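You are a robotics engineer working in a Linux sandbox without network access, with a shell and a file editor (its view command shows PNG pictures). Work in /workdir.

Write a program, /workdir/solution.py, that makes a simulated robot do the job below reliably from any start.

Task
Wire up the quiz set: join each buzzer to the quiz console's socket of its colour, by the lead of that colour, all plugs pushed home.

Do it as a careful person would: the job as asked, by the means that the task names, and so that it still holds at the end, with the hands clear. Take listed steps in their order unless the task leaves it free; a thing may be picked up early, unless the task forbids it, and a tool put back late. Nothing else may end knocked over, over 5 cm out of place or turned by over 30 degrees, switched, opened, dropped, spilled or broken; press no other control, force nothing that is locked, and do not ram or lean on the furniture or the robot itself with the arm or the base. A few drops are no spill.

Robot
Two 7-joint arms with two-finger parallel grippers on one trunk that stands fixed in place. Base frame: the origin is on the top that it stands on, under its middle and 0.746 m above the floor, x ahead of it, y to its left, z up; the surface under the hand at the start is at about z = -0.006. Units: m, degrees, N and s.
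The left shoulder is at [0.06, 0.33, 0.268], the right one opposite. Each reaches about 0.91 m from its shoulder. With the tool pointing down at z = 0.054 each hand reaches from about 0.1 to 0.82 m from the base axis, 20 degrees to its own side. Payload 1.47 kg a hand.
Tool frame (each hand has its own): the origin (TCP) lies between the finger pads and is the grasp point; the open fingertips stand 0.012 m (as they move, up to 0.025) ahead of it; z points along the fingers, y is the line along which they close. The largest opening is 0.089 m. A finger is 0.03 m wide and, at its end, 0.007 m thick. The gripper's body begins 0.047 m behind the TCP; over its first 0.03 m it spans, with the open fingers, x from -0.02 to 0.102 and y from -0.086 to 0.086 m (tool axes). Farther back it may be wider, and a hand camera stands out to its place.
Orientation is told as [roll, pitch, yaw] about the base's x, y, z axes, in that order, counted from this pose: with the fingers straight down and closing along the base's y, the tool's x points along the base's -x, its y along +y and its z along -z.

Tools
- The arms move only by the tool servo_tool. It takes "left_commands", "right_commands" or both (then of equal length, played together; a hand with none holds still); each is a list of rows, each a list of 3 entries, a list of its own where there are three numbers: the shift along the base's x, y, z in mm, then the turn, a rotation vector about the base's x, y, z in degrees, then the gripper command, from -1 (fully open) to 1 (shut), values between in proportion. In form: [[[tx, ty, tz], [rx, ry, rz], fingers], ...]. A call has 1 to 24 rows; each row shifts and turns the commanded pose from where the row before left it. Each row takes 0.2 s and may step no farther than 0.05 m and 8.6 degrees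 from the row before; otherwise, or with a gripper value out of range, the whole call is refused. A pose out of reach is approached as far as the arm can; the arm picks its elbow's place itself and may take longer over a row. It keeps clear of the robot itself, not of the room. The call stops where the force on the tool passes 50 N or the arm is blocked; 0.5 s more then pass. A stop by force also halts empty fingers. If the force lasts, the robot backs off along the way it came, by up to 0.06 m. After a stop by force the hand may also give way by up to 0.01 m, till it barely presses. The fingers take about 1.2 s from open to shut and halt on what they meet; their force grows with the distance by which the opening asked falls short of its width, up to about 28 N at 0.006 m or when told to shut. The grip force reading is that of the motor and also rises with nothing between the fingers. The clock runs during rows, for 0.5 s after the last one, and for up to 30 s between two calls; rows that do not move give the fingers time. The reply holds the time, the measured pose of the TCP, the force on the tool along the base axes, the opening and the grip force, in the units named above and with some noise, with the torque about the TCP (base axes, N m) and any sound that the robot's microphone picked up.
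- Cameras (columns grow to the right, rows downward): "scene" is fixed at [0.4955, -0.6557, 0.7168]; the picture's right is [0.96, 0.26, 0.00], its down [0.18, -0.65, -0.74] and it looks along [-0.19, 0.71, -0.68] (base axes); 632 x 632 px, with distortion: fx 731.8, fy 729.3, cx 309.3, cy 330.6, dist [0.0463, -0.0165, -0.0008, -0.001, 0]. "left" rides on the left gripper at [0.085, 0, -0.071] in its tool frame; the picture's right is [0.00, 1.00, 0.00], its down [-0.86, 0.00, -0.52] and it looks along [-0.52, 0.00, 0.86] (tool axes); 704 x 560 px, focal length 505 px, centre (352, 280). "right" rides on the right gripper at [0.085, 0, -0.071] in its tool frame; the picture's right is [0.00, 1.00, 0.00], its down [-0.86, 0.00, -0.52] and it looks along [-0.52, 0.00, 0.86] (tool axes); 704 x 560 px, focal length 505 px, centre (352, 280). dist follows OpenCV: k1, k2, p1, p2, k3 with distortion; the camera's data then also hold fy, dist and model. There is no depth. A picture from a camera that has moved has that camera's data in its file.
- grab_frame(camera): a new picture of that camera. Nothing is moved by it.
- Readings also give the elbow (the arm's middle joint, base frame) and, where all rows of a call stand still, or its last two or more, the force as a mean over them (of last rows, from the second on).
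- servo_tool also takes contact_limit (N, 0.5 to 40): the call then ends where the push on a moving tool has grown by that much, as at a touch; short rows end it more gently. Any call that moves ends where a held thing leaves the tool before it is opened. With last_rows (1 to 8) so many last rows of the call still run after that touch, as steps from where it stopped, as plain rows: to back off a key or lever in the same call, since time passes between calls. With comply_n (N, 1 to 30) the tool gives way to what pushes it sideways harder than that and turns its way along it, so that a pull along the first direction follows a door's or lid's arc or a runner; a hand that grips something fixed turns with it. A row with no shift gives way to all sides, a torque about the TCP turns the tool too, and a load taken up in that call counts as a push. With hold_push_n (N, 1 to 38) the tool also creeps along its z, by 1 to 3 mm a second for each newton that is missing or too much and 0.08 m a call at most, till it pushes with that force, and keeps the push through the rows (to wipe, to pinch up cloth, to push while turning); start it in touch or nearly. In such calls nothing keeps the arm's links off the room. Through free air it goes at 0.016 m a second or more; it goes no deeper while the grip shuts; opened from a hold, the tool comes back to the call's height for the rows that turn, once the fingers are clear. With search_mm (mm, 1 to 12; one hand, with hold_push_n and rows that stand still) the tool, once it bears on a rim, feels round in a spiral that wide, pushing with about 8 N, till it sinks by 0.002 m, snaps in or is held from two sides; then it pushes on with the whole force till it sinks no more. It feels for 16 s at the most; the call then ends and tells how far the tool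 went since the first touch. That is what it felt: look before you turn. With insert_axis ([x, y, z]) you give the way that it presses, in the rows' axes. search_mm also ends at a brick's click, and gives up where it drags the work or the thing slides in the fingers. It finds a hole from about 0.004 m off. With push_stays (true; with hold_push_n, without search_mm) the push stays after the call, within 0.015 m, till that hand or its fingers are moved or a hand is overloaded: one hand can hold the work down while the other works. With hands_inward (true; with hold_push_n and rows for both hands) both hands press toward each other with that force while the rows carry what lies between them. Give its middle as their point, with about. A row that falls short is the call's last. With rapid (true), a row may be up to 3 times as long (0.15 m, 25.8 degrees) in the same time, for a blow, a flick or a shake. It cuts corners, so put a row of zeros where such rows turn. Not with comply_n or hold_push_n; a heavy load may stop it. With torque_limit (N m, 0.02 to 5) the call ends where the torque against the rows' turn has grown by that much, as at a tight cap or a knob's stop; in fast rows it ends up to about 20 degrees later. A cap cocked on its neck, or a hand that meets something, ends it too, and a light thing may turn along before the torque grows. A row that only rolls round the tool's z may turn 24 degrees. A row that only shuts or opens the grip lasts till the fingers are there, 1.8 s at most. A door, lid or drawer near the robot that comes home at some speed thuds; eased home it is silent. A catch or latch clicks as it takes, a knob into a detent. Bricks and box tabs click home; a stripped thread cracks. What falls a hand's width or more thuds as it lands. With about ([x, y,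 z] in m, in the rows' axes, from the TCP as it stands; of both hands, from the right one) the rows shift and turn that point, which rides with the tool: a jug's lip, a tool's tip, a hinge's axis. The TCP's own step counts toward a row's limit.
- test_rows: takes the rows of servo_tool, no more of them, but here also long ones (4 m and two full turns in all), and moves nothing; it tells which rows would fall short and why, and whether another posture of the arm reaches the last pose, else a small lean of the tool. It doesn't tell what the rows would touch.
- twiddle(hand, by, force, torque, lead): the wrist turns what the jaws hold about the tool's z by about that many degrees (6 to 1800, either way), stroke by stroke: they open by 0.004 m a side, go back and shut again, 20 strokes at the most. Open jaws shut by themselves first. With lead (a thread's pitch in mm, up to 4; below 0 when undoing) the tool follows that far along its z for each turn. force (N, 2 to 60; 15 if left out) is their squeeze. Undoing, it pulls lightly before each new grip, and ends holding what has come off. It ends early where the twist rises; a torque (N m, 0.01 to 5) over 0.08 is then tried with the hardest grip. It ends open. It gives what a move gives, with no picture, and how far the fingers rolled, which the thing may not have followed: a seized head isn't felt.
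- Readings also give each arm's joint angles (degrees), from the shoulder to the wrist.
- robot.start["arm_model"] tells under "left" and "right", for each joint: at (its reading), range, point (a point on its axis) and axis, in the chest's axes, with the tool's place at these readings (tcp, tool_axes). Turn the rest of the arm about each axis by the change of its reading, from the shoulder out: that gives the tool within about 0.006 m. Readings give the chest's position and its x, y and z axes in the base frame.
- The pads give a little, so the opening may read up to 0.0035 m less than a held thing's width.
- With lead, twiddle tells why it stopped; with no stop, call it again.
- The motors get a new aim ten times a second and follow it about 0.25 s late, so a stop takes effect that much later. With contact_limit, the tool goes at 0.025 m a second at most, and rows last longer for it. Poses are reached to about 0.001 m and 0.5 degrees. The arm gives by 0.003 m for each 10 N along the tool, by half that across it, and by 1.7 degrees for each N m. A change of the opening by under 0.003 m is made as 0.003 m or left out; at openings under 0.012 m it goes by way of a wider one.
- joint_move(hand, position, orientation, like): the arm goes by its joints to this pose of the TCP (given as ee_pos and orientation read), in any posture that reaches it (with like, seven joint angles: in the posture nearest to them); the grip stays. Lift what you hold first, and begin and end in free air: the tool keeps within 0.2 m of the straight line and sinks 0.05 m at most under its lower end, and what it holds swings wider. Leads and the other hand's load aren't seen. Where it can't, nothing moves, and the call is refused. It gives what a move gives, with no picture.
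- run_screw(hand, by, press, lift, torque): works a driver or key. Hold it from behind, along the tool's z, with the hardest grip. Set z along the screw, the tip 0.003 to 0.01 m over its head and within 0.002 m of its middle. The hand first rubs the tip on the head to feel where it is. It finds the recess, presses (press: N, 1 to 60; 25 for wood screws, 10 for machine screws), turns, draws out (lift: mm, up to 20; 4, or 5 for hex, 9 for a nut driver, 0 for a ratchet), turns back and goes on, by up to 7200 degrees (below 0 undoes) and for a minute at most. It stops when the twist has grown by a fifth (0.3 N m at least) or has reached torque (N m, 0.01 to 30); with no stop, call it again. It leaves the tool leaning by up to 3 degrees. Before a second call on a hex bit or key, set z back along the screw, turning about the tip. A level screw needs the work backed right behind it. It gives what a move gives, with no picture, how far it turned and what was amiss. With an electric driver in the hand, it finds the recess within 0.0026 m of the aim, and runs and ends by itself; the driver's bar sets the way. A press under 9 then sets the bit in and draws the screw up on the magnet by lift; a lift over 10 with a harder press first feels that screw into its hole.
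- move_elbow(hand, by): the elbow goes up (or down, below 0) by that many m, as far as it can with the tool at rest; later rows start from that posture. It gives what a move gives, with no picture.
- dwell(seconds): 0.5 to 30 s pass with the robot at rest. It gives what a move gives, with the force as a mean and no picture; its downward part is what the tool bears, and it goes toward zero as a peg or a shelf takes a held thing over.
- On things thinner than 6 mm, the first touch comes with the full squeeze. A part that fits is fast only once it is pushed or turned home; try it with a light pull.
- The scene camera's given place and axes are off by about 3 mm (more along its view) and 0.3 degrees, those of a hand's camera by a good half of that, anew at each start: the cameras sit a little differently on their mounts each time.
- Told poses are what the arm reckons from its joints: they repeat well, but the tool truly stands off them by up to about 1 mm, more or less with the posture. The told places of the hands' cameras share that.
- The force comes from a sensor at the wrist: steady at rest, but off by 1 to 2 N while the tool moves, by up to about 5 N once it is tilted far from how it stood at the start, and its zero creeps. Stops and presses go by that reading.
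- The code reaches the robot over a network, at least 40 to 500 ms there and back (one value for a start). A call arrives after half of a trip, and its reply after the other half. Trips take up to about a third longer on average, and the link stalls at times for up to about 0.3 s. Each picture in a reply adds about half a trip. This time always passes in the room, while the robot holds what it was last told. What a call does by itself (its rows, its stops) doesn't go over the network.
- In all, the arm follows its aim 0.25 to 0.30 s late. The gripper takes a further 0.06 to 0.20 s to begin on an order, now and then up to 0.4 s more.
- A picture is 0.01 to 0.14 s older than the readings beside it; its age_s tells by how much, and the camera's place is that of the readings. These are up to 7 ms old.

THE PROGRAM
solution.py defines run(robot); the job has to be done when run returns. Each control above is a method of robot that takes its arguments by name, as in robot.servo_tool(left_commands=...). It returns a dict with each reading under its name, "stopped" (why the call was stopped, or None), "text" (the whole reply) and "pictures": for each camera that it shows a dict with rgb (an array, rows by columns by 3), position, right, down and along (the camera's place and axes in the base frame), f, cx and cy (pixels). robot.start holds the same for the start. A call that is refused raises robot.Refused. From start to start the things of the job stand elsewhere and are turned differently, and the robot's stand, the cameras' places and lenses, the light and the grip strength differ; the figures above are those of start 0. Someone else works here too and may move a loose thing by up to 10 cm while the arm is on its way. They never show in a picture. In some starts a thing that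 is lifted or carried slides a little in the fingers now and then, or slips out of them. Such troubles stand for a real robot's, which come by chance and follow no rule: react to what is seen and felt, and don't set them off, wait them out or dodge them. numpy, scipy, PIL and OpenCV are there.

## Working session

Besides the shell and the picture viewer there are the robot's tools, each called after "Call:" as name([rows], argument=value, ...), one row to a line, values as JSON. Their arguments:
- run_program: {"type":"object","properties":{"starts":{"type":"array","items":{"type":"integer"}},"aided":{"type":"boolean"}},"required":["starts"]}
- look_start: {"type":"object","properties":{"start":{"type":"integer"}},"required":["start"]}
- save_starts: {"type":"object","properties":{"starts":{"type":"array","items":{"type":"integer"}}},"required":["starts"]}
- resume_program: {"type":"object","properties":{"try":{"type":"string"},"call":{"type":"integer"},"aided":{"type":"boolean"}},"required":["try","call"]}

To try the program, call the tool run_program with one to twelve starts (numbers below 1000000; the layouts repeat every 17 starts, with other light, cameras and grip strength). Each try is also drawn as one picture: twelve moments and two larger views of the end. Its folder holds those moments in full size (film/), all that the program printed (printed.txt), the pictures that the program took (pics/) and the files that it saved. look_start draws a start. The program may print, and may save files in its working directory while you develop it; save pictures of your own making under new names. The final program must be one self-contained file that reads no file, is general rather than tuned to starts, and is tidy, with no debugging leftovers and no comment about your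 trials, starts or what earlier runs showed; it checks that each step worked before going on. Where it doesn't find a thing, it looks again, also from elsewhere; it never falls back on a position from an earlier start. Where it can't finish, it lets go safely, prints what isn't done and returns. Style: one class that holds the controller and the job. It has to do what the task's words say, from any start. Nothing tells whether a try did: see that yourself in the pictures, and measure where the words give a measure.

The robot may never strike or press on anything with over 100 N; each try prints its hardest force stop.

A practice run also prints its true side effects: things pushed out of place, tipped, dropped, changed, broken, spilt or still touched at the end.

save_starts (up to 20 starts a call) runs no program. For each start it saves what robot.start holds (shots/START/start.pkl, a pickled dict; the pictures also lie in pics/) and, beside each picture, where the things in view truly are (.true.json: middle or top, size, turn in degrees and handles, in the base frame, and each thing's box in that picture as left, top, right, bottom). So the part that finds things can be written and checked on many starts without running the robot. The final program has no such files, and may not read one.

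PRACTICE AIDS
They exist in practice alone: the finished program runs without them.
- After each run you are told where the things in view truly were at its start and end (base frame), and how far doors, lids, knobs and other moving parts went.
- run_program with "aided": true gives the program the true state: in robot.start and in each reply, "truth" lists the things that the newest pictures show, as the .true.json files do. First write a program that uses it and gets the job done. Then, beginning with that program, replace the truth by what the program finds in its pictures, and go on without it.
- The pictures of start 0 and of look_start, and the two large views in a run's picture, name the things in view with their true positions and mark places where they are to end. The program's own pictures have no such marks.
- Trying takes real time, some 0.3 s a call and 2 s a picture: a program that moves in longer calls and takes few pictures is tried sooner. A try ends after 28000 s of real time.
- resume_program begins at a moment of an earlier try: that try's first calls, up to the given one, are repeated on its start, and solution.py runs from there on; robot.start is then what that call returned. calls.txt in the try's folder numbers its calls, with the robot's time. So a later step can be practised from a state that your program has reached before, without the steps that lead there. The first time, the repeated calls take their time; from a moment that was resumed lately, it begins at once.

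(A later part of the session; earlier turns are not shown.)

View /workdir/view/a.png

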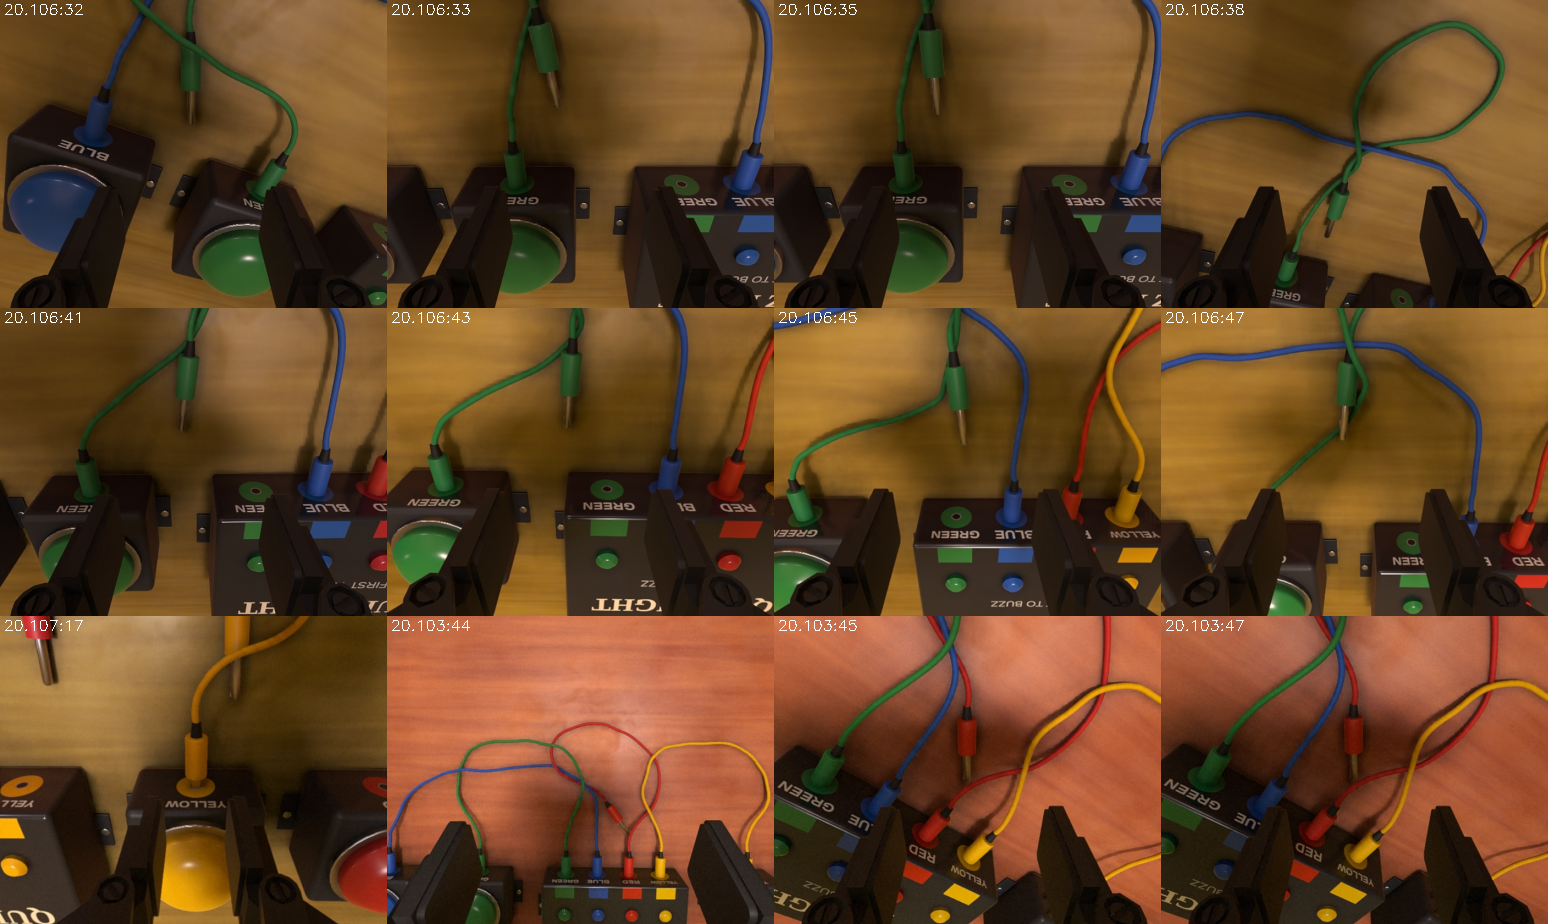

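```bash
cd /workdir && ls && wc -l src/*.py && cat build.sh rep.sh
```

```text
base_exp.py
build.sh
crops.py
dev.py
e1.py
e2.py
e3.py
e4.py
e5.py
ed.py
mkresume.py
mont.py
off.py
pics
rep.sh
runs
shots
showpk.py
solution.py
src
src_012
src_015
start0
t1.py
t2.py
t3.py
t_dims.py
t_domes.py
t_elbow.py
t_find.py
t_grip.py
t_plan.py
t_plugs0.py
t_reach.py
view
  288 src/a_head.py
  275 src/b_plugs.py
  946 src/c_job.py
  208 src/z_dev.py
 1717 total
#!/bin/bash
cd /workdir
cat src/a_head.py src/b_plugs.py src/c_job.py > solution.py
[ "$1" = final ] || cat src/z_dev.py >> solution.py
python3 -c "import ast;ast.parse(open('solution.py').read())" && wc -l solution.py
#!/bin/bash
# rep.sh run [start] : notable lines
for d in /workdir/runs/$(printf %03d $1)_start${2:-*}; do echo "== $(basename $d): picks $(grep -c PICK $d/log.txt) steps $(grep -c '] step' $d/log.txt) draws $(grep -c ' draw' $d/log.txt) behind $(grep -c ' behind' $d/log.txt) surveys $(grep -c survey $d/log.txt) $(tail -1 $d/log.txt)"
grep -E "FAILED|CROWDED|SEND|MISSED|UNFIT|HOOKED|OUT|NOSNAP|AFRESH|NONE|LAID|SHED|ODD|FOLLOW|ALONG|THOROUGH|INSPECT False|Error|PICK.* (cord|pin) " $d/log.txt | cut -c1-${W:-170} | head -${N:-25}; done
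```

```bash
cd /workdir && cat src/a_head.py
```

```text
"""Wires up a quiz set: each buzzer to the console's socket of its colour.

Lengths are in metres and angles in radians unless a name says otherwise.
A hand's pose is [x, y, z, tilt about x, tilt about y, yaw]; its yaw is not
wrapped, so that it also tells how far the wrist is wound.
"""
from collections import namedtuple
from itertools import groupby, product
from types import SimpleNamespace as Record

import cv2
import numpy as np
from scipy.optimize import least_squares, minimize
from scipy.spatial.transform import Rotation

HANDS = ("left", "right")
COLOURS = ("red", "yellow", "green", "blue")
DEG = np.pi / 180
UP = np.array([0.0, 0.0, 1.0])
TOOL_DOWN = np.diag([-1.0, 1.0, -1.0])

# A block that stands on the table: its length runs along the yaw from the foot, its heights up from there.
Solid = namedtuple("Solid", "foot yaw length half_width heights")

# The robot.
MAST = [Solid(np.zeros(3), 0.0, (-0.11, 0.072), 0.035, (0, 0.122)), Solid(np.zeros(3), 0.0, (-0.055, 0.055), 0.055, (0, 0.07)),
        Solid(np.zeros(3), 0.0, (-0.035, 0.035), 0.035, (0, 1.0))]
UPPER_ARM, FOREARM, WRIST_OFFSET, HAND_LENGTH = 0.2977, 0.3512, 0.076, 0.247
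ROW_TURN = 8.4 * DEG        # the most that one row of a move turns
FULL_OPENING = 0.0887
FINGER_REACH = 0.0249       # from the TCP to the tips of nearly shut fingers
FINGER_PROFILE = (((0.0, 0.007), (0.018, 0.007)), ((0.018, 0.013), (0.038, 0.013)),      # (from the tip,
                  ((0.036, 0.020), (0.058, 0.038)), ((0.058, 0.038), (0.085, 0.044)))    # thickness)
CAMERA_PLACE = np.array([0.085, 0.0, -0.071])
CAMERA_SLANT = 31.1 * DEG   # of its view against the fingers

# Usual sizes of the things; they are scaled by what is measured.
SOCKET_HEIGHT = 0.028
SOCKET_PITCH = 0.0471
DISC_RADIUS = 0.0133
DOME_HEIGHT = 0.066
DOME_SETBACK = 0.043
PIN_LENGTH, PIN_RADIUS = 0.0277, 0.00305
BARREL_LENGTH, BARREL_RADIUS = 0.028, 0.00705
BOOT_LENGTH, BOOT_RADII = 0.010, (0.00365, 0.0028)
CORD_LENGTH, CORD_RADIUS = 0.47, 0.0023
STIFF_CORD = 0.03           # so short a piece of cord steers its plug
RADII = {"barrel": BARREL_RADIUS, "pin": PIN_RADIUS, "cord": CORD_RADIUS}

TRAVEL_HEIGHT = 0.12        # of the TCP over the table: the fingers clear the buttons
PARKING_HEIGHT = 0.24
ELBOW_ROOM = 0.21           # how far behind the sockets or past the last buzzer an elbow may go
TIP_CLEARANCE = 0.0007      # of the fingertips over the table as they close
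STAND_OFF = 0.03            # from a pin to its socket while the grip is checked
SEAT_TOLERANCE = 0.002      # of the gap seen between a plug and its socket
GRIP_PUSH = 24              # N: the most that a plug is pushed with by friction
HARD_PUSH = 42              # N: the most that it is pushed with from behind
CORD_PULL = 11              # N: the most that a cord is pulled with
REGRASP_COST = 2.0          # of having to lay a plug down and take it again


# ---------------------------------------------------------------- geometry

def unit(vector):
    return vector / np.linalg.norm(vector, axis=-1, keepdims=True)


def heading(yaw):
    return np.stack([np.cos(yaw), np.sin(yaw), 0.0 * yaw], axis=-1)


def bearing(vector):
    return np.arctan2(vector[1], vector[0])


def wrap(angle):
    return (angle + np.pi) % (2 * np.pi) - np.pi


def apart(a, b):
    """The distance between two points as seen from above."""
    return np.linalg.norm(np.asarray(a)[..., :2] - np.asarray(b)[..., :2], axis=-1)


def turn(rotation_vector):
    return Rotation.from_rotvec(rotation_vector).as_matrix()


def tool_axes(pose):
    return turn([pose[3], pose[4], 0.0]) @ turn(UP * pose[5]) @ TOOL_DOWN


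def pose_of(position, axes):
    normal = np.cross(UP, -axes[:, 2])
    tilt = normal / np.sinc(np.arccos(np.clip(-axes[2, 2], -1, 1)) / np.pi)
    return np.array([*position, *tilt[:2], bearing(-(turn(-tilt) @ axes)[:, 0])])


def shifted(pose, shift):
    return pose + np.concatenate([shift, np.zeros(3)])


def at_level(pose, height):
    return shifted(pose, UP * (height - pose[2]))


def block(xs, ys, zs):
    return np.array(list(product(xs, ys, zs)))


def placed(points, origin, yaw):
    """Points that are given along, across and above a heading, in the base frame."""
    return origin + np.asarray(points) @ turn(UP * yaw).T


def distance_to_line(points, corners):
    """How far each point lies from a chain of straight pieces, as seen from above."""
    starts, steps = corners[:-1, :2], np.diff(corners[:, :2], axis=0)
    offsets = points[:, None, :2] - starts
    shares = np.clip((offsets * steps).sum(axis=2) / ((steps ** 2).sum(axis=1) + 1e-12), 0, 1)
    return np.linalg.norm(offsets - shares[..., None] * steps, axis=2).min(axis=1)


def hand_blocks(opening):
    """The gripper and its camera as convex blocks in the tool frame."""
    half = opening / 2
    tip = FINGER_REACH - 0.013 * (opening / FULL_OPENING) ** 3
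    sections = [[((-0.021, 0.021), (-0.045, 0.045), -0.047), ((-0.038, 0.038), (-0.055, 0.055), -0.120)],
                [((0.066, 0.104), (-0.022, 0.022), -0.046), ((0.066, 0.104), (-0.022, 0.022), -0.095)]]
    for side, (lower, upper) in product((-1, 1), FINGER_PROFILE):
        sections.append([((-0.015, 0.015), (side * half, side * (half + thickness)), tip - back)
                         for back, thickness in (lower, upper)])
    return np.array([np.vstack([block(xs, ys, (z,)) for xs, ys, z in pair]) for pair in sections])


def hand_points(opening, pose):
    """Points all over the gripper at a pose."""
    shares = np.array([(1 - share, share) for share in np.linspace(0, 1, 5)])
    weights = np.einsum("ai,bj,ck->abcijk", shares, shares, shares).reshape(-1, 8)
    return pose[:3] + (weights @ hand_blocks(opening)).reshape(-1, 3) @ tool_axes(pose).T


def meets(solid, points, margin):
    """Whether any of the points lies in or under a solid."""
    x, y, z = ((points - solid.foot) @ turn(UP * solid.yaw)).T
    return ((x > solid.length[0] - margin) & (x < solid.length[1] + margin)
            & (abs(y) < solid.half_width + margin) & (z < solid.heights[1] + margin)).any()


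def elbow_ahead(wrist):
    """How far an upright elbow stands ahead of its shoulder, with the wrist at this place from there."""
    length = np.linalg.norm(wrist)
    cosine = (UPPER_ARM ** 2 + length ** 2 - FOREARM ** 2) / (2 * UPPER_ARM * length)
    return UPPER_ARM * np.cos(np.arcsin(wrist[2] / length) + np.arccos(np.clip(cosine, -1, 1)))


def other_hand(hand):
    return HANDS[1 - HANDS.index(hand)]


# ---------------------------------------------------------------- pictures

def make_view(picture):
    """A picture as an ideal pinhole camera would have taken it."""
    lens = np.array([[picture["f"], 0, picture["cx"]],
                     [0, picture.get("fy", picture["f"]), picture["cy"]], [0, 0, 1.0]])
    rgb = np.ascontiguousarray(picture["rgb"][..., :3])
    if picture.get("dist") is not None:
        rgb = cv2.undistort(rgb, lens, np.array(picture["dist"], float))
    axes = np.array([picture[name] for name in ("right", "down", "along")], float)
    return Record(rgb=rgb.astype(np.float32), eye=np.array(picture["position"], float), matrix=lens @ axes,
                  focal=lens[0, 0], middle=lens[:2, 2])


def project(view, points):
    image = (points - view.eye) @ view.matrix.T
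    return image[..., :2] / np.maximum(image[..., 2:], 1e-3)


def rays(view, pixels):
    return unit(np.insert(np.asarray(pixels, float), 2, 1.0, axis=-1) @ np.linalg.inv(view.matrix).T)


def meet_plane(eye, directions, point, normal):
    return eye + directions * ((point - eye) @ normal / (directions @ normal))[..., None]


def at_height(view, pixels, height):
    return meet_plane(view.eye, rays(view, pixels), UP * height, UP)


def sample(image, pixels, outside=0.0):
    """The image's values at these pixels, interpolated."""
    flat = np.asarray(pixels, np.float32).reshape(-1, 2)
    grid = np.resize(flat, (-(-len(flat) // 1024), 1024, 2)) if len(flat) > 1024 else flat[None]
    values = cv2.remap(image, grid, None, cv2.INTER_LINEAR, borderValue=(outside,) * 4)
    return values.reshape(-1, *image.shape[2:])[:len(flat)].reshape(np.shape(pixels)[:-1] + image.shape[2:])


def ramp(values, low, high):
    return np.clip((values - low) / (high - low), 0, 1).astype(np.float32)


def strength(rgb, colour):
    """How much of a colour there is; about nought on black and grey."""
    weights = {"red": (1, -1.4, 0), "yellow": (0, 1, -1), "green": (-1, 1, 0), "blue": (-1, 0, 1)}
    return rgb @ np.float32(weights[colour])


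def colour_name(rgb):
    red, green, blue = rgb
    if red < max(green, blue):
        return "green" if green > blue else "blue"
    return "yellow" if green - blue > 0.46 * (red - min(green, blue)) else "red"


def ellipse_points(ellipse, scale, count=72):
    """Points round a centre, on an OpenCV ellipse that is enlarged by each scale."""
    centre, size, degrees = ellipse
    angles = np.arange(count) * 2 * np.pi / count
    ring = np.stack([np.cos(angles), np.sin(angles)], 1) * size / 2 @ turn(UP * degrees * DEG)[:2, :2].T
    return np.array(centre) + np.multiply.outer(scale, ring)


def round_patches(view, colour):
    """Ellipses of one colour on a dark ground."""
    level = cv2.GaussianBlur(strength(view.rgb, colour), (0, 0), 1.0)
    found = []
    for threshold in np.geomspace(7, 170, 16):
        for outline in cv2.findContours(np.uint8(level > threshold), cv2.RETR_LIST, cv2.CHAIN_APPROX_NONE)[0]:
            if not 50 < len(outline) < 800 or cv2.contourArea(outline, True) > -150:
                continue
            ellipse = centre, size, degrees = cv2.fitEllipse(outline)
            if min(size) < 0.25 * max(size):
                continue
            local = (outline[:, 0] - np.array(centre)) @ turn(UP * degrees * DEG)[:2, :2]
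            misfit = np.std(np.linalg.norm(2 * local / size, axis=1))
            if misfit > 0.05:
                continue
            inside, outside = sample(level, ellipse_points(ellipse, np.array([0.7, 1.3])))
            tint = np.median(sample(view.rgb, ellipse_points(ellipse, 0.7)), axis=0)
            if colour_name(tint) == colour and np.percentile(outside, 60) < 0.45 * np.median(inside) < 1.4 * threshold:
                middle = np.median(sample(view.rgb, ellipse_points(ellipse, 0.08)), axis=0)
                found.append(Record(ellipse=ellipse, misfit=misfit, level=level, centre=np.array(centre),
                                    hollow=strength(middle, colour) < 0.5 * np.median(inside)
                                    and middle.max() < tint.max()))
    patches = []
    for patch in sorted(found, key=lambda each: each.misfit):
        if all(apart(patch.centre, other.centre) > min(other.ellipse[1]) / 2 for other in patches):
            patches.append(patch)
    return patches


def find_domes(view, table):
    """The buzzers' buttons in a picture, as (colour, place)."""
    for colour in COLOURS:
        for patch in round_patches(view, colour):
            rim = at_height(view, ellipse_points(patch.ellipse, 1.0), table + DOME_HEIGHT)
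            width, length = sorted(cv2.fitEllipse(np.float32(rim[:, :2] * 1000))[1])
            if 50 < width < 80 and length < 1.5 * width:
                yield colour, rim.mean(axis=0)


def find_discs(view, table):
    """The sockets in a picture, as (colour, rough place, rays to the edge of the coloured disc)."""
    for colour in COLOURS:
        for patch in round_patches(view, colour):
            place = at_height(view, patch.centre, table + SOCKET_HEIGHT)
            rim = rays(view, ellipse_points(patch.ellipse, 1.0))
            radius = np.linalg.norm(rim - rim.mean(axis=0), axis=1).max() * np.linalg.norm(place - view.eye)
            if not patch.hollow or not 0.75 < radius / DISC_RADIUS < 1.35:
                continue
            spokes = ellipse_points(patch.ellipse, np.linspace(0.8, 1.2, 41))
            profile = sample(patch.level, spokes)
            fall = np.maximum(profile[:-1] - profile[1:], 0) ** 3 + 1e-9
            edge = ((spokes[:-1] + spokes[1:]) / 2 * fall[..., None]).sum(axis=0) / fall.sum(axis=0)[:, None]
            yield colour, place, rays(view, edge)


def fit_disc(sightings, place, yaw):
    """An upright disc through the edges seen from several places: centre, yaw, radius, misfit."""
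    def misses(guess):
        edges = [meet_plane(eye, edge, guess[:3], heading(guess[3])) for eye, edge in sightings]
        return np.linalg.norm(np.vstack(edges) - guess[:3], axis=1) - guess[4]

    fit = least_squares(misses, [*place, yaw, DISC_RADIUS], loss="soft_l1", f_scale=2e-4,
                        x_scale=[1e-3, 1e-3, 1e-3, 0.05, 1e-3])
    return fit.x[:3], fit.x[3], fit.x[4], np.median(np.abs(fit.fun))
```

```bash
cd /workdir && cat src/b_plugs.py
```

```text
def covered(view, blocks, margin=2):
    """The pixels that show any of these convex blocks."""
    mask = np.zeros(view.rgb.shape[:2], np.uint8)
    for corners in blocks:
        if ((corners - view.eye) @ view.matrix[2]).min() > 0.01:
            cv2.fillConvexPoly(mask, cv2.convexHull(np.int32(np.round(project(view, corners)))), 1)
    return cv2.dilate(mask, np.ones((2 * margin + 1,) * 2, np.uint8)) > 0


def table_colour(log_rgb, bare, span):
    """What the table would look like at each pixel with nothing on it; span is 1 cm in pixels."""
    size = log_rgb.shape[1::-1]
    small = (size[0] // 4, size[1] // 4)
    weight = cv2.resize(np.float32(bare), small, interpolation=cv2.INTER_AREA)[..., None]
    total = cv2.resize(log_rgb * bare[..., None], small, interpolation=cv2.INTER_AREA)
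    filled = np.median(log_rgb[::8, ::8].reshape(-1, 3), axis=0)
    for blur in (2 * span, span / 3, 0.3):
        filled = ((cv2.GaussianBlur(total, (0, 0), blur) + 0.02 * filled)
                  / (cv2.GaussianBlur(weight, (0, 0), blur)[..., None] + 0.02))
    ground = cv2.medianBlur(np.uint8(np.clip(70 * (filled - 2), 0, 255)), 2 * int(0.7 * span) + 1)
    return cv2.resize(np.float32(ground) / 70 + 2, size, interpolation=cv2.INTER_LINEAR)


def colour_maps(view, hidden, span):
    """For each pixel, how surely it shows each colour, or black, rather than the table."""
    log_rgb = np.log(cv2.GaussianBlur(view.rgb, (0, 0), 0.7) + 8)
    red, green, blue = np.moveaxis(log_rgb, 2, 0)
    maps = {"green": ramp(green - np.maximum(red, blue), 0.02, 0.18),
            "blue": ramp(blue - np.maximum(red, green), 0.02, 0.18)}
    for _ in range(2):
        taken = cv2.dilate(sum(maps.values()), np.ones((3, 3), np.uint8)) > 0.3
        redder, greener, bluer = np.moveaxis(log_rgb - table_colour(log_rgb, ~(hidden | taken), span), 2, 0)
        maps["red"] = ramp(redder - greener, 0.12, 0.30) * ramp(redder, -0.6, -0.3)
        maps["yellow"] = (ramp(greener + 0.6 * (greener - bluer), 0.28, 0.55) * ramp(greener - bluer, -0.08, 0.08)
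                          * ramp(greener, -0.3, -0.05) * ramp(red - green, -0.02, 0.04) * (1 - maps["red"]))
    maps["black"] = ramp(-redder, 0.3, 0.65) * (1 - np.maximum(maps["green"], maps["blue"]))
    return maps


def plug_marks(view, colour, fronts, yaws, scale):
    """How far the picture shows a level plug at each place: in all, and its barrel and boot alone."""
    def mean(image, along, across, above, outside=0.0):
        x, y, z = block(along, across, (above,)).T * (scale / 1000)
        cos, sin = np.cos(yaws)[..., None], np.sin(yaws)[..., None]
        offsets = np.stack([x * cos - y * sin, x * sin + y * cos, z + 0 * cos], axis=-1)
        return sample(image, project(view, fronts[..., None, :] + offsets), outside).mean(axis=-1)

    own, black = view.maps[colour], view.maps["black"] * ~view.hidden
    near = cv2.dilate(own, np.ones((2 * round(0.2 * view.span) + 1,) * 2, np.uint8))
    veil = 0.5 * np.max([view.maps[other] for other in COLOURS if other != colour] + [view.hidden], axis=0)
    barrel = mean(own, (-25.5, -21, -16, -11, -6, -2), (-4.8, 0, 4.8), 3.5)
    boot = mean(np.maximum(black, veil), (-36.5, -34.5, -32.5, -30.5), (-1.2, 1.2), 2.5, outside=0.5)
    cord = mean(np.maximum(near, veil) - 2 * black * (1 - near), (-50, -46, -42), (-1, 1), 1, outside=0.5)
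    total = (barrel + 0.6 * boot + 0.25 * cord - 0.3 * mean(near, (14, 18, 22), (-1, 1), 1)
             - 0.4 * mean(own, (6, 9, 12), (-4.5, 4.5), 2) - 0.3 * mean(own, (-22, -14, -6), (-10, 10), 0)
             - 0.2 * mean(black, (-37, -33), (-7, 7), 0) - 0.3 * mean(own, (-37, -35), (-5.5, 5.5), 0))
    return total, barrel, boot


def find_plugs(view, colour, table, scale):
    """The plugs of a colour that lie on the table, the surest first."""
    stride = max(1, round(0.22 * view.span))
    thick = cv2.blur(view.maps[colour] * ~view.hidden, (round(0.9 * view.span),) * 2)[::stride, ::stride]
    seeds = np.argwhere(thick > 0.62)[:, ::-1] * stride
    if not len(seeds):
        return []
    seeds = at_height(view, seeds[::len(seeds) // 1500 + 1], table + BARREL_RADIUS * scale)
    yaws = np.arange(36) * 10 * DEG
    fronts = seeds[:, None] + heading(yaws) * BARREL_LENGTH * scale / 2
    totals = plug_marks(view, colour, fronts, yaws, scale)[0]
    plugs = []
    while totals.max() > 0.75 and len(plugs) < 4:
        seed, way = np.unravel_index(totals.argmax(), totals.shape)
        plug = max((fit_plug(view, colour, seeds[seed], yaws[way] + flip, scale) for flip in (0, np.pi)),
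                   key=lambda each: each.sureness)
        axis = plug_line(plug, scale, *np.linspace(0, -BARREL_LENGTH, 5))
        totals[distance_to_line(seeds, axis) < 0.009] = 0
        totals[seed] = 0
        if plug.sureness > 1.0 and sample(np.float32(view.hidden), project(view, axis), outside=1.0).mean() < 0.3:
            plugs.append(plug)
    return sorted(plugs, key=lambda plug: -plug.sureness)


def fit_plug(view, colour, middle, yaw, scale):
    """The lying plug near this place and heading that best fits first the colours, then the edges."""
    shifts = block(np.linspace(-0.004, 0.004, 9), np.linspace(-0.002, 0.002, 7), (0,))
    middles, yaws = placed(shifts, middle, yaw), yaw + np.linspace(-12, 12, 9) * DEG
    half = BARREL_LENGTH * scale / 2
    total, barrel, boot = plug_marks(view, colour, middles[:, None] + half * heading(yaws), yaws, scale)
    weights = np.exp(40 * (total - total.max()))
    weights /= weights.sum()
    match = edge_match(view, scale, without=("back", "tip"))

    def score(rows):
        return match(np.insert(rows[:, :2], 2, middle[2], axis=1) + half * heading(rows[:, 2]), heading(rows[:, 2]))

    start = [*(weights.sum(axis=1) @ middles)[:2], weights.sum(axis=0) @ yaws]
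    (x, y, yaw), edges = climb(score, start, [0.0005, 0.0005, 1.5 * DEG])
    whole = (weights * barrel).sum() > 0.53 and (weights * boot).sum() > 0.2
    return Record(colour=colour, front=np.array([x, y, middle[2]]) + half * heading(yaw), yaw=yaw, view=view,
                  sureness=whole * (total.max() + 0.8 * (edges - 1.2)))


def plug_outline():
    """Points on a plug's edges, a pair for each: along the axis, radius, angle from the side that faces the eye.

    The pairs all run the same way round what has the plug's colour.
    """
    back, edges = -BARREL_LENGTH, []

    def add(name, sense, along, radius, degrees):
        line = np.stack(np.broadcast_arrays(along, radius, np.multiply(degrees, DEG)), axis=1)
        edges.extend((name, point, point + 0.01 * sense * step) for point, step in zip(line, np.gradient(line, axis=0)))

    for side in (-1, 1):
        add("flank", side, np.linspace(back + 0.002, -0.002, 12), BARREL_RADIUS, side * 87)
        add("pin", side, np.linspace(0.008, PIN_LENGTH - 0.002, 7), PIN_RADIUS, side * 88)
        add("boot", side, np.linspace(back - 0.001, back - 0.009, 8), np.linspace(*BOOT_RADII, 8), side * 89)
        add("back", -side, back + 0.0003, BARREL_RADIUS - 0.0001, side * np.linspace(88, 135, 9))
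    add("front", -1, -0.0002, BARREL_RADIUS - 0.0001, np.linspace(-65, 65, 18))
    add("collar", 1, back, BOOT_RADII[0], np.linspace(-75, 75, 12))
    add("collar", -1, back - BOOT_LENGTH, CORD_RADIUS, np.linspace(-50, 50, 6))
    add("tip", -1, PIN_LENGTH, 0.7 * PIN_RADIUS, np.linspace(-45, 45, 8))
    return np.array([edge[0] for edge in edges]), np.array([edge[1:] for edge in edges])


OUTLINE_PARTS, OUTLINE = plug_outline()


def outline_pixels(view, fronts, axes, scale, outline):
    """Where a plug's edges show in the picture, for each of several poses."""
    to_eye = view.eye - fronts
    facing = unit(to_eye - (to_eye * axes).sum(axis=-1, keepdims=True) * axes)
    along, radius, angle = np.moveaxis(outline, -1, 0)
    local = scale * np.stack([along, radius * np.cos(angle), radius * np.sin(angle)], axis=-1)
    frames = np.stack([axes, facing, np.cross(axes, facing)], axis=1)
    return project(view, fronts[:, None, None] + local @ frames[:, None])


def edge_strength(view, blur=1.2):
    """A function that tells how well curves, given as pairs of close pixels, lie on the picture's edges."""
    image = cv2.GaussianBlur(np.sqrt(view.rgb), (0, 0), blur)
    slopes = [cv2.Sobel(image, cv2.CV_32F, *order, ksize=1) * blur for order in ((1, 0), (0, 1))]

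    def strength_along(pixels):
        run = unit(pixels[:, :, 1] - pixels[:, :, 0])
        across = sample(slopes[0], pixels[:, :, 0]) * run[..., 1:] - sample(slopes[1], pixels[:, :, 0]) * run[..., :1]
        return np.sqrt(np.linalg.norm(across, axis=-1)).mean(axis=-1)
    return strength_along


def edge_match(view, scale, blur=1.2, without=()):
    """A function that tells how well plugs in given poses lie on the picture's edges."""
    outline, along = OUTLINE[~np.isin(OUTLINE_PARTS, without)], edge_strength(view, blur)
    return lambda fronts, axes: along(outline_pixels(view, fronts, axes, scale, outline))


def climb(score, start, steps, rounds=5):
    """The best of ever finer grids round a start; score takes rows of parameters."""
    best = np.array(start, float)
    grid = np.array(list(product((0, -1, 1, -2, 2), repeat=len(best)))) * steps
    for level in range(rounds):
        trials = best + grid * 0.6 ** level
        scores = score(trials)
        best = trials[scores.argmax()]
    return best, scores.max()


def trace_cord(plug, scale, length=0.32):
    """Points 5 mm apart along the cord, from the plug's boot on, as far as it is plain to see."""
    view = plug.view
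    level = cv2.GaussianBlur(view.maps[plug.colour] * ~view.hidden, (0, 0), 0.12 * view.span)
    points = [plug.front - (BARREL_LENGTH + BOOT_LENGTH) * scale * heading(plug.yaw)]
    yaw, floor = plug.yaw + np.pi, plug.front[2] - (BARREL_RADIUS - CORD_RADIUS) * scale
    kinks, bends = block(np.linspace(-20, 20, 11) * DEG, np.linspace(-12, 12, 7) * DEG, (0,)).T[:2]
    for _ in range(round(length / 0.005)):
        yaws = yaw + kinks[:, None] + bends[:, None] * np.arange(4)
        arcs = points[-1] + 0.005 * np.cumsum(heading(yaws), axis=1)
        arcs[..., 2] = max(floor, points[-1][2] - 0.0007)
        scores = sample(level, project(view, arcs)) @ [0.35, 0.25, 0.2, 0.2] - 0.1 * (abs(kinks) + abs(bends))
        if scores.max() < 0.3:
            break
        points.append(arcs[scores.argmax(), 0])
        yaw = yaws[scores.argmax(), 0]
    return np.array(points)


def clutter(plug, others, scale, middle, yaw, opening, height):
    """How many mm² of other things, if they are at this height, lie where the fingers come down and close."""
    across = opening / 2 + FINGER_PROFILE[0][0][1] + 0.002
    footprint = placed(block(np.arange(-0.017, 0.0171, 0.001), np.arange(-across, across, 0.001), (0,)),
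                       [*middle[:2], plug.view.table + height], yaw)
    pixels = project(plug.view, footprint)
    points = at_height(plug.view, pixels, plug.front[2] - 0.003)
    own = distance_to_line(points, plug_line(plug, scale, 0.002, 0.002 - BARREL_LENGTH)) < BARREL_RADIUS * scale + 0.002
    own |= distance_to_line(points, np.vstack([plug_line(plug, scale, PIN_LENGTH), plug.cord])) < 0.0048
    taken = (sample(plug.view.things, pixels) > 0.5) & ~own
    for other in others:
        if other is not plug and apart(other.front, middle) < 0.08:
            taken |= distance_to_line(footprint, plug_line(other, scale, PIN_LENGTH, -0.037)) < PIN_RADIUS * scale
    return int(taken.sum())


def plug_line(plug, scale, *along):
    return plug.front + scale * np.outer(along, heading(plug.yaw))


def seat_gap(view, socket, place, scale):
    """How far the plug in a socket stands off the socket's disc; None if no plug is in it."""
    shifts = block(np.arange(-0.026, 0.0041, 0.001), np.arange(-0.002, 0.0021, 0.001), (0,))
    fronts = placed(shifts, place, socket.yaw)
    _, barrel, boot = plug_marks(view, socket.colour, fronts, np.full(len(fronts), socket.yaw), scale)
    match, along = edge_match(view, scale, without=("pin", "tip")), edge_strength(view)
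    axes = np.tile(heading(socket.yaw), (len(fronts), 1))
    best = (barrel + 0.6 * boot + 0.3 * match(fronts, axes)).argmax()
    if barrel[best] < 0.55 or boot[best] < 0.2:
        return None
    angles = np.linspace(-110, 110, 45)[:, None] * DEG + [0, 0.01]
    rim = placed(socket.radius * np.stack([0 * angles, np.sin(angles), np.cos(angles)], axis=-1), 0, socket.yaw)

    def places(rows):
        return placed(np.insert(rows, 2, 0, axis=1), place, socket.yaw)

    plug, _ = climb(lambda rows: match(places(rows), axes[:len(rows)]), shifts[best, :2], [0.0005, 0.0005])
    disc, _ = climb(lambda rows: along(project(view, places(rows)[:, None, None] + rim)), [0, plug[1]], [0.0007, 0.0004])
    return disc[0] - plug[0]


def purity(view, colour):
    return cv2.GaussianBlur(strength(view.rgb, colour) / (view.rgb.sum(axis=2) + 30), (0, 0), 0.7)


def held_axes(dips):
    """The direction of a held plug in the tool frame."""
    return np.stack([-np.cos(dips), 0 * dips, np.sin(dips)], axis=-1)


def fit_held(view, colour, pose, front, dip, scale):
    """How a plug that is expected so sits in the fingers: its barrel's front, its dip, and how sure that is."""
    axes, level = tool_axes(pose), purity(view, colour)
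    barrel = pose[:3] + (front + block(np.linspace(0, 0.03, 13), (-0.003, 0, 0.003), (-0.005,))) @ axes.T
    level = np.clip(level / max(0.05, np.percentile(sample(level, project(view, barrel)), 75)), -0.5, 1)

    def scorer(blur):
        soft = cv2.GaussianBlur(level, (0, 0), blur)
        slopes = [cv2.Sobel(soft, cv2.CV_32F, *order, ksize=1) * blur for order in ((1, 0), (0, 1))]
        match = edge_match(view, scale, blur, without=("flank",))

        def score(rows, parts=("back", "front", "collar"), others=1.0):
            fronts, ways = pose[:3] + rows[:, :3] @ axes.T, held_axes(rows[:, 3]) @ axes.T
            pixels = outline_pixels(view, fronts, ways, scale, OUTLINE[np.isin(OUTLINE_PARTS, parts)])
            run = unit(pixels[:, :, 1] - pixels[:, :, 0])
            inward = sample(slopes[0], pixels[:, :, 0]) * run[..., 1] - sample(slopes[1], pixels[:, :, 0]) * run[..., 0]
            return (np.tanh(3 * inward).mean(axis=1)
                    + others * (0.6 * match(fronts, ways) - 0.08 * np.log1p(((rows[:, 2] - front[2]) / 0.0015) ** 2)))
        return score

    rows = np.array(list(product(np.arange(-10, 10.1, 1) / 1000, (-0.001, 0.001), np.arange(-6, 6.1, 1.5) / 1000,
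                                 np.arange(-18, 22, 3) * DEG))) + [*front, dip]
    score = scorer(1.2)
    fit, _ = max((climb(score, row, [0.0007, 0.0007, 0.0007, 1.5 * DEG]) for row in rows[np.argsort(-scorer(3.0)(rows))[:4]]),
                 key=lambda each: each[1])
    return fit[:3], fit[3], min(score(fit[None], parts, 0.0)[0] for parts in (["front"], ["collar"]))


def cord_on_pin(view, pose, front, dip, scale):
    """Whether a cord hangs over the pin of a held plug."""
    along = np.arange(0.0075, PIN_LENGTH * scale - 0.006, 0.001)
    line = front + np.outer(along, held_axes(dip)) - 0.004 * UP
    points = line[:, None] + np.outer(np.linspace(-0.004, 0.004, 9), [0, 1, 0])
    pixels = project(view, pose[:3] + points @ tool_axes(pose).T)
    return any(np.percentile(sample(purity(view, colour), pixels), 20, axis=1).max() > least
               for colour, least in (("red", 0.15), ("yellow", 0.22), ("green", 0.08), ("blue", 0.1)))
```

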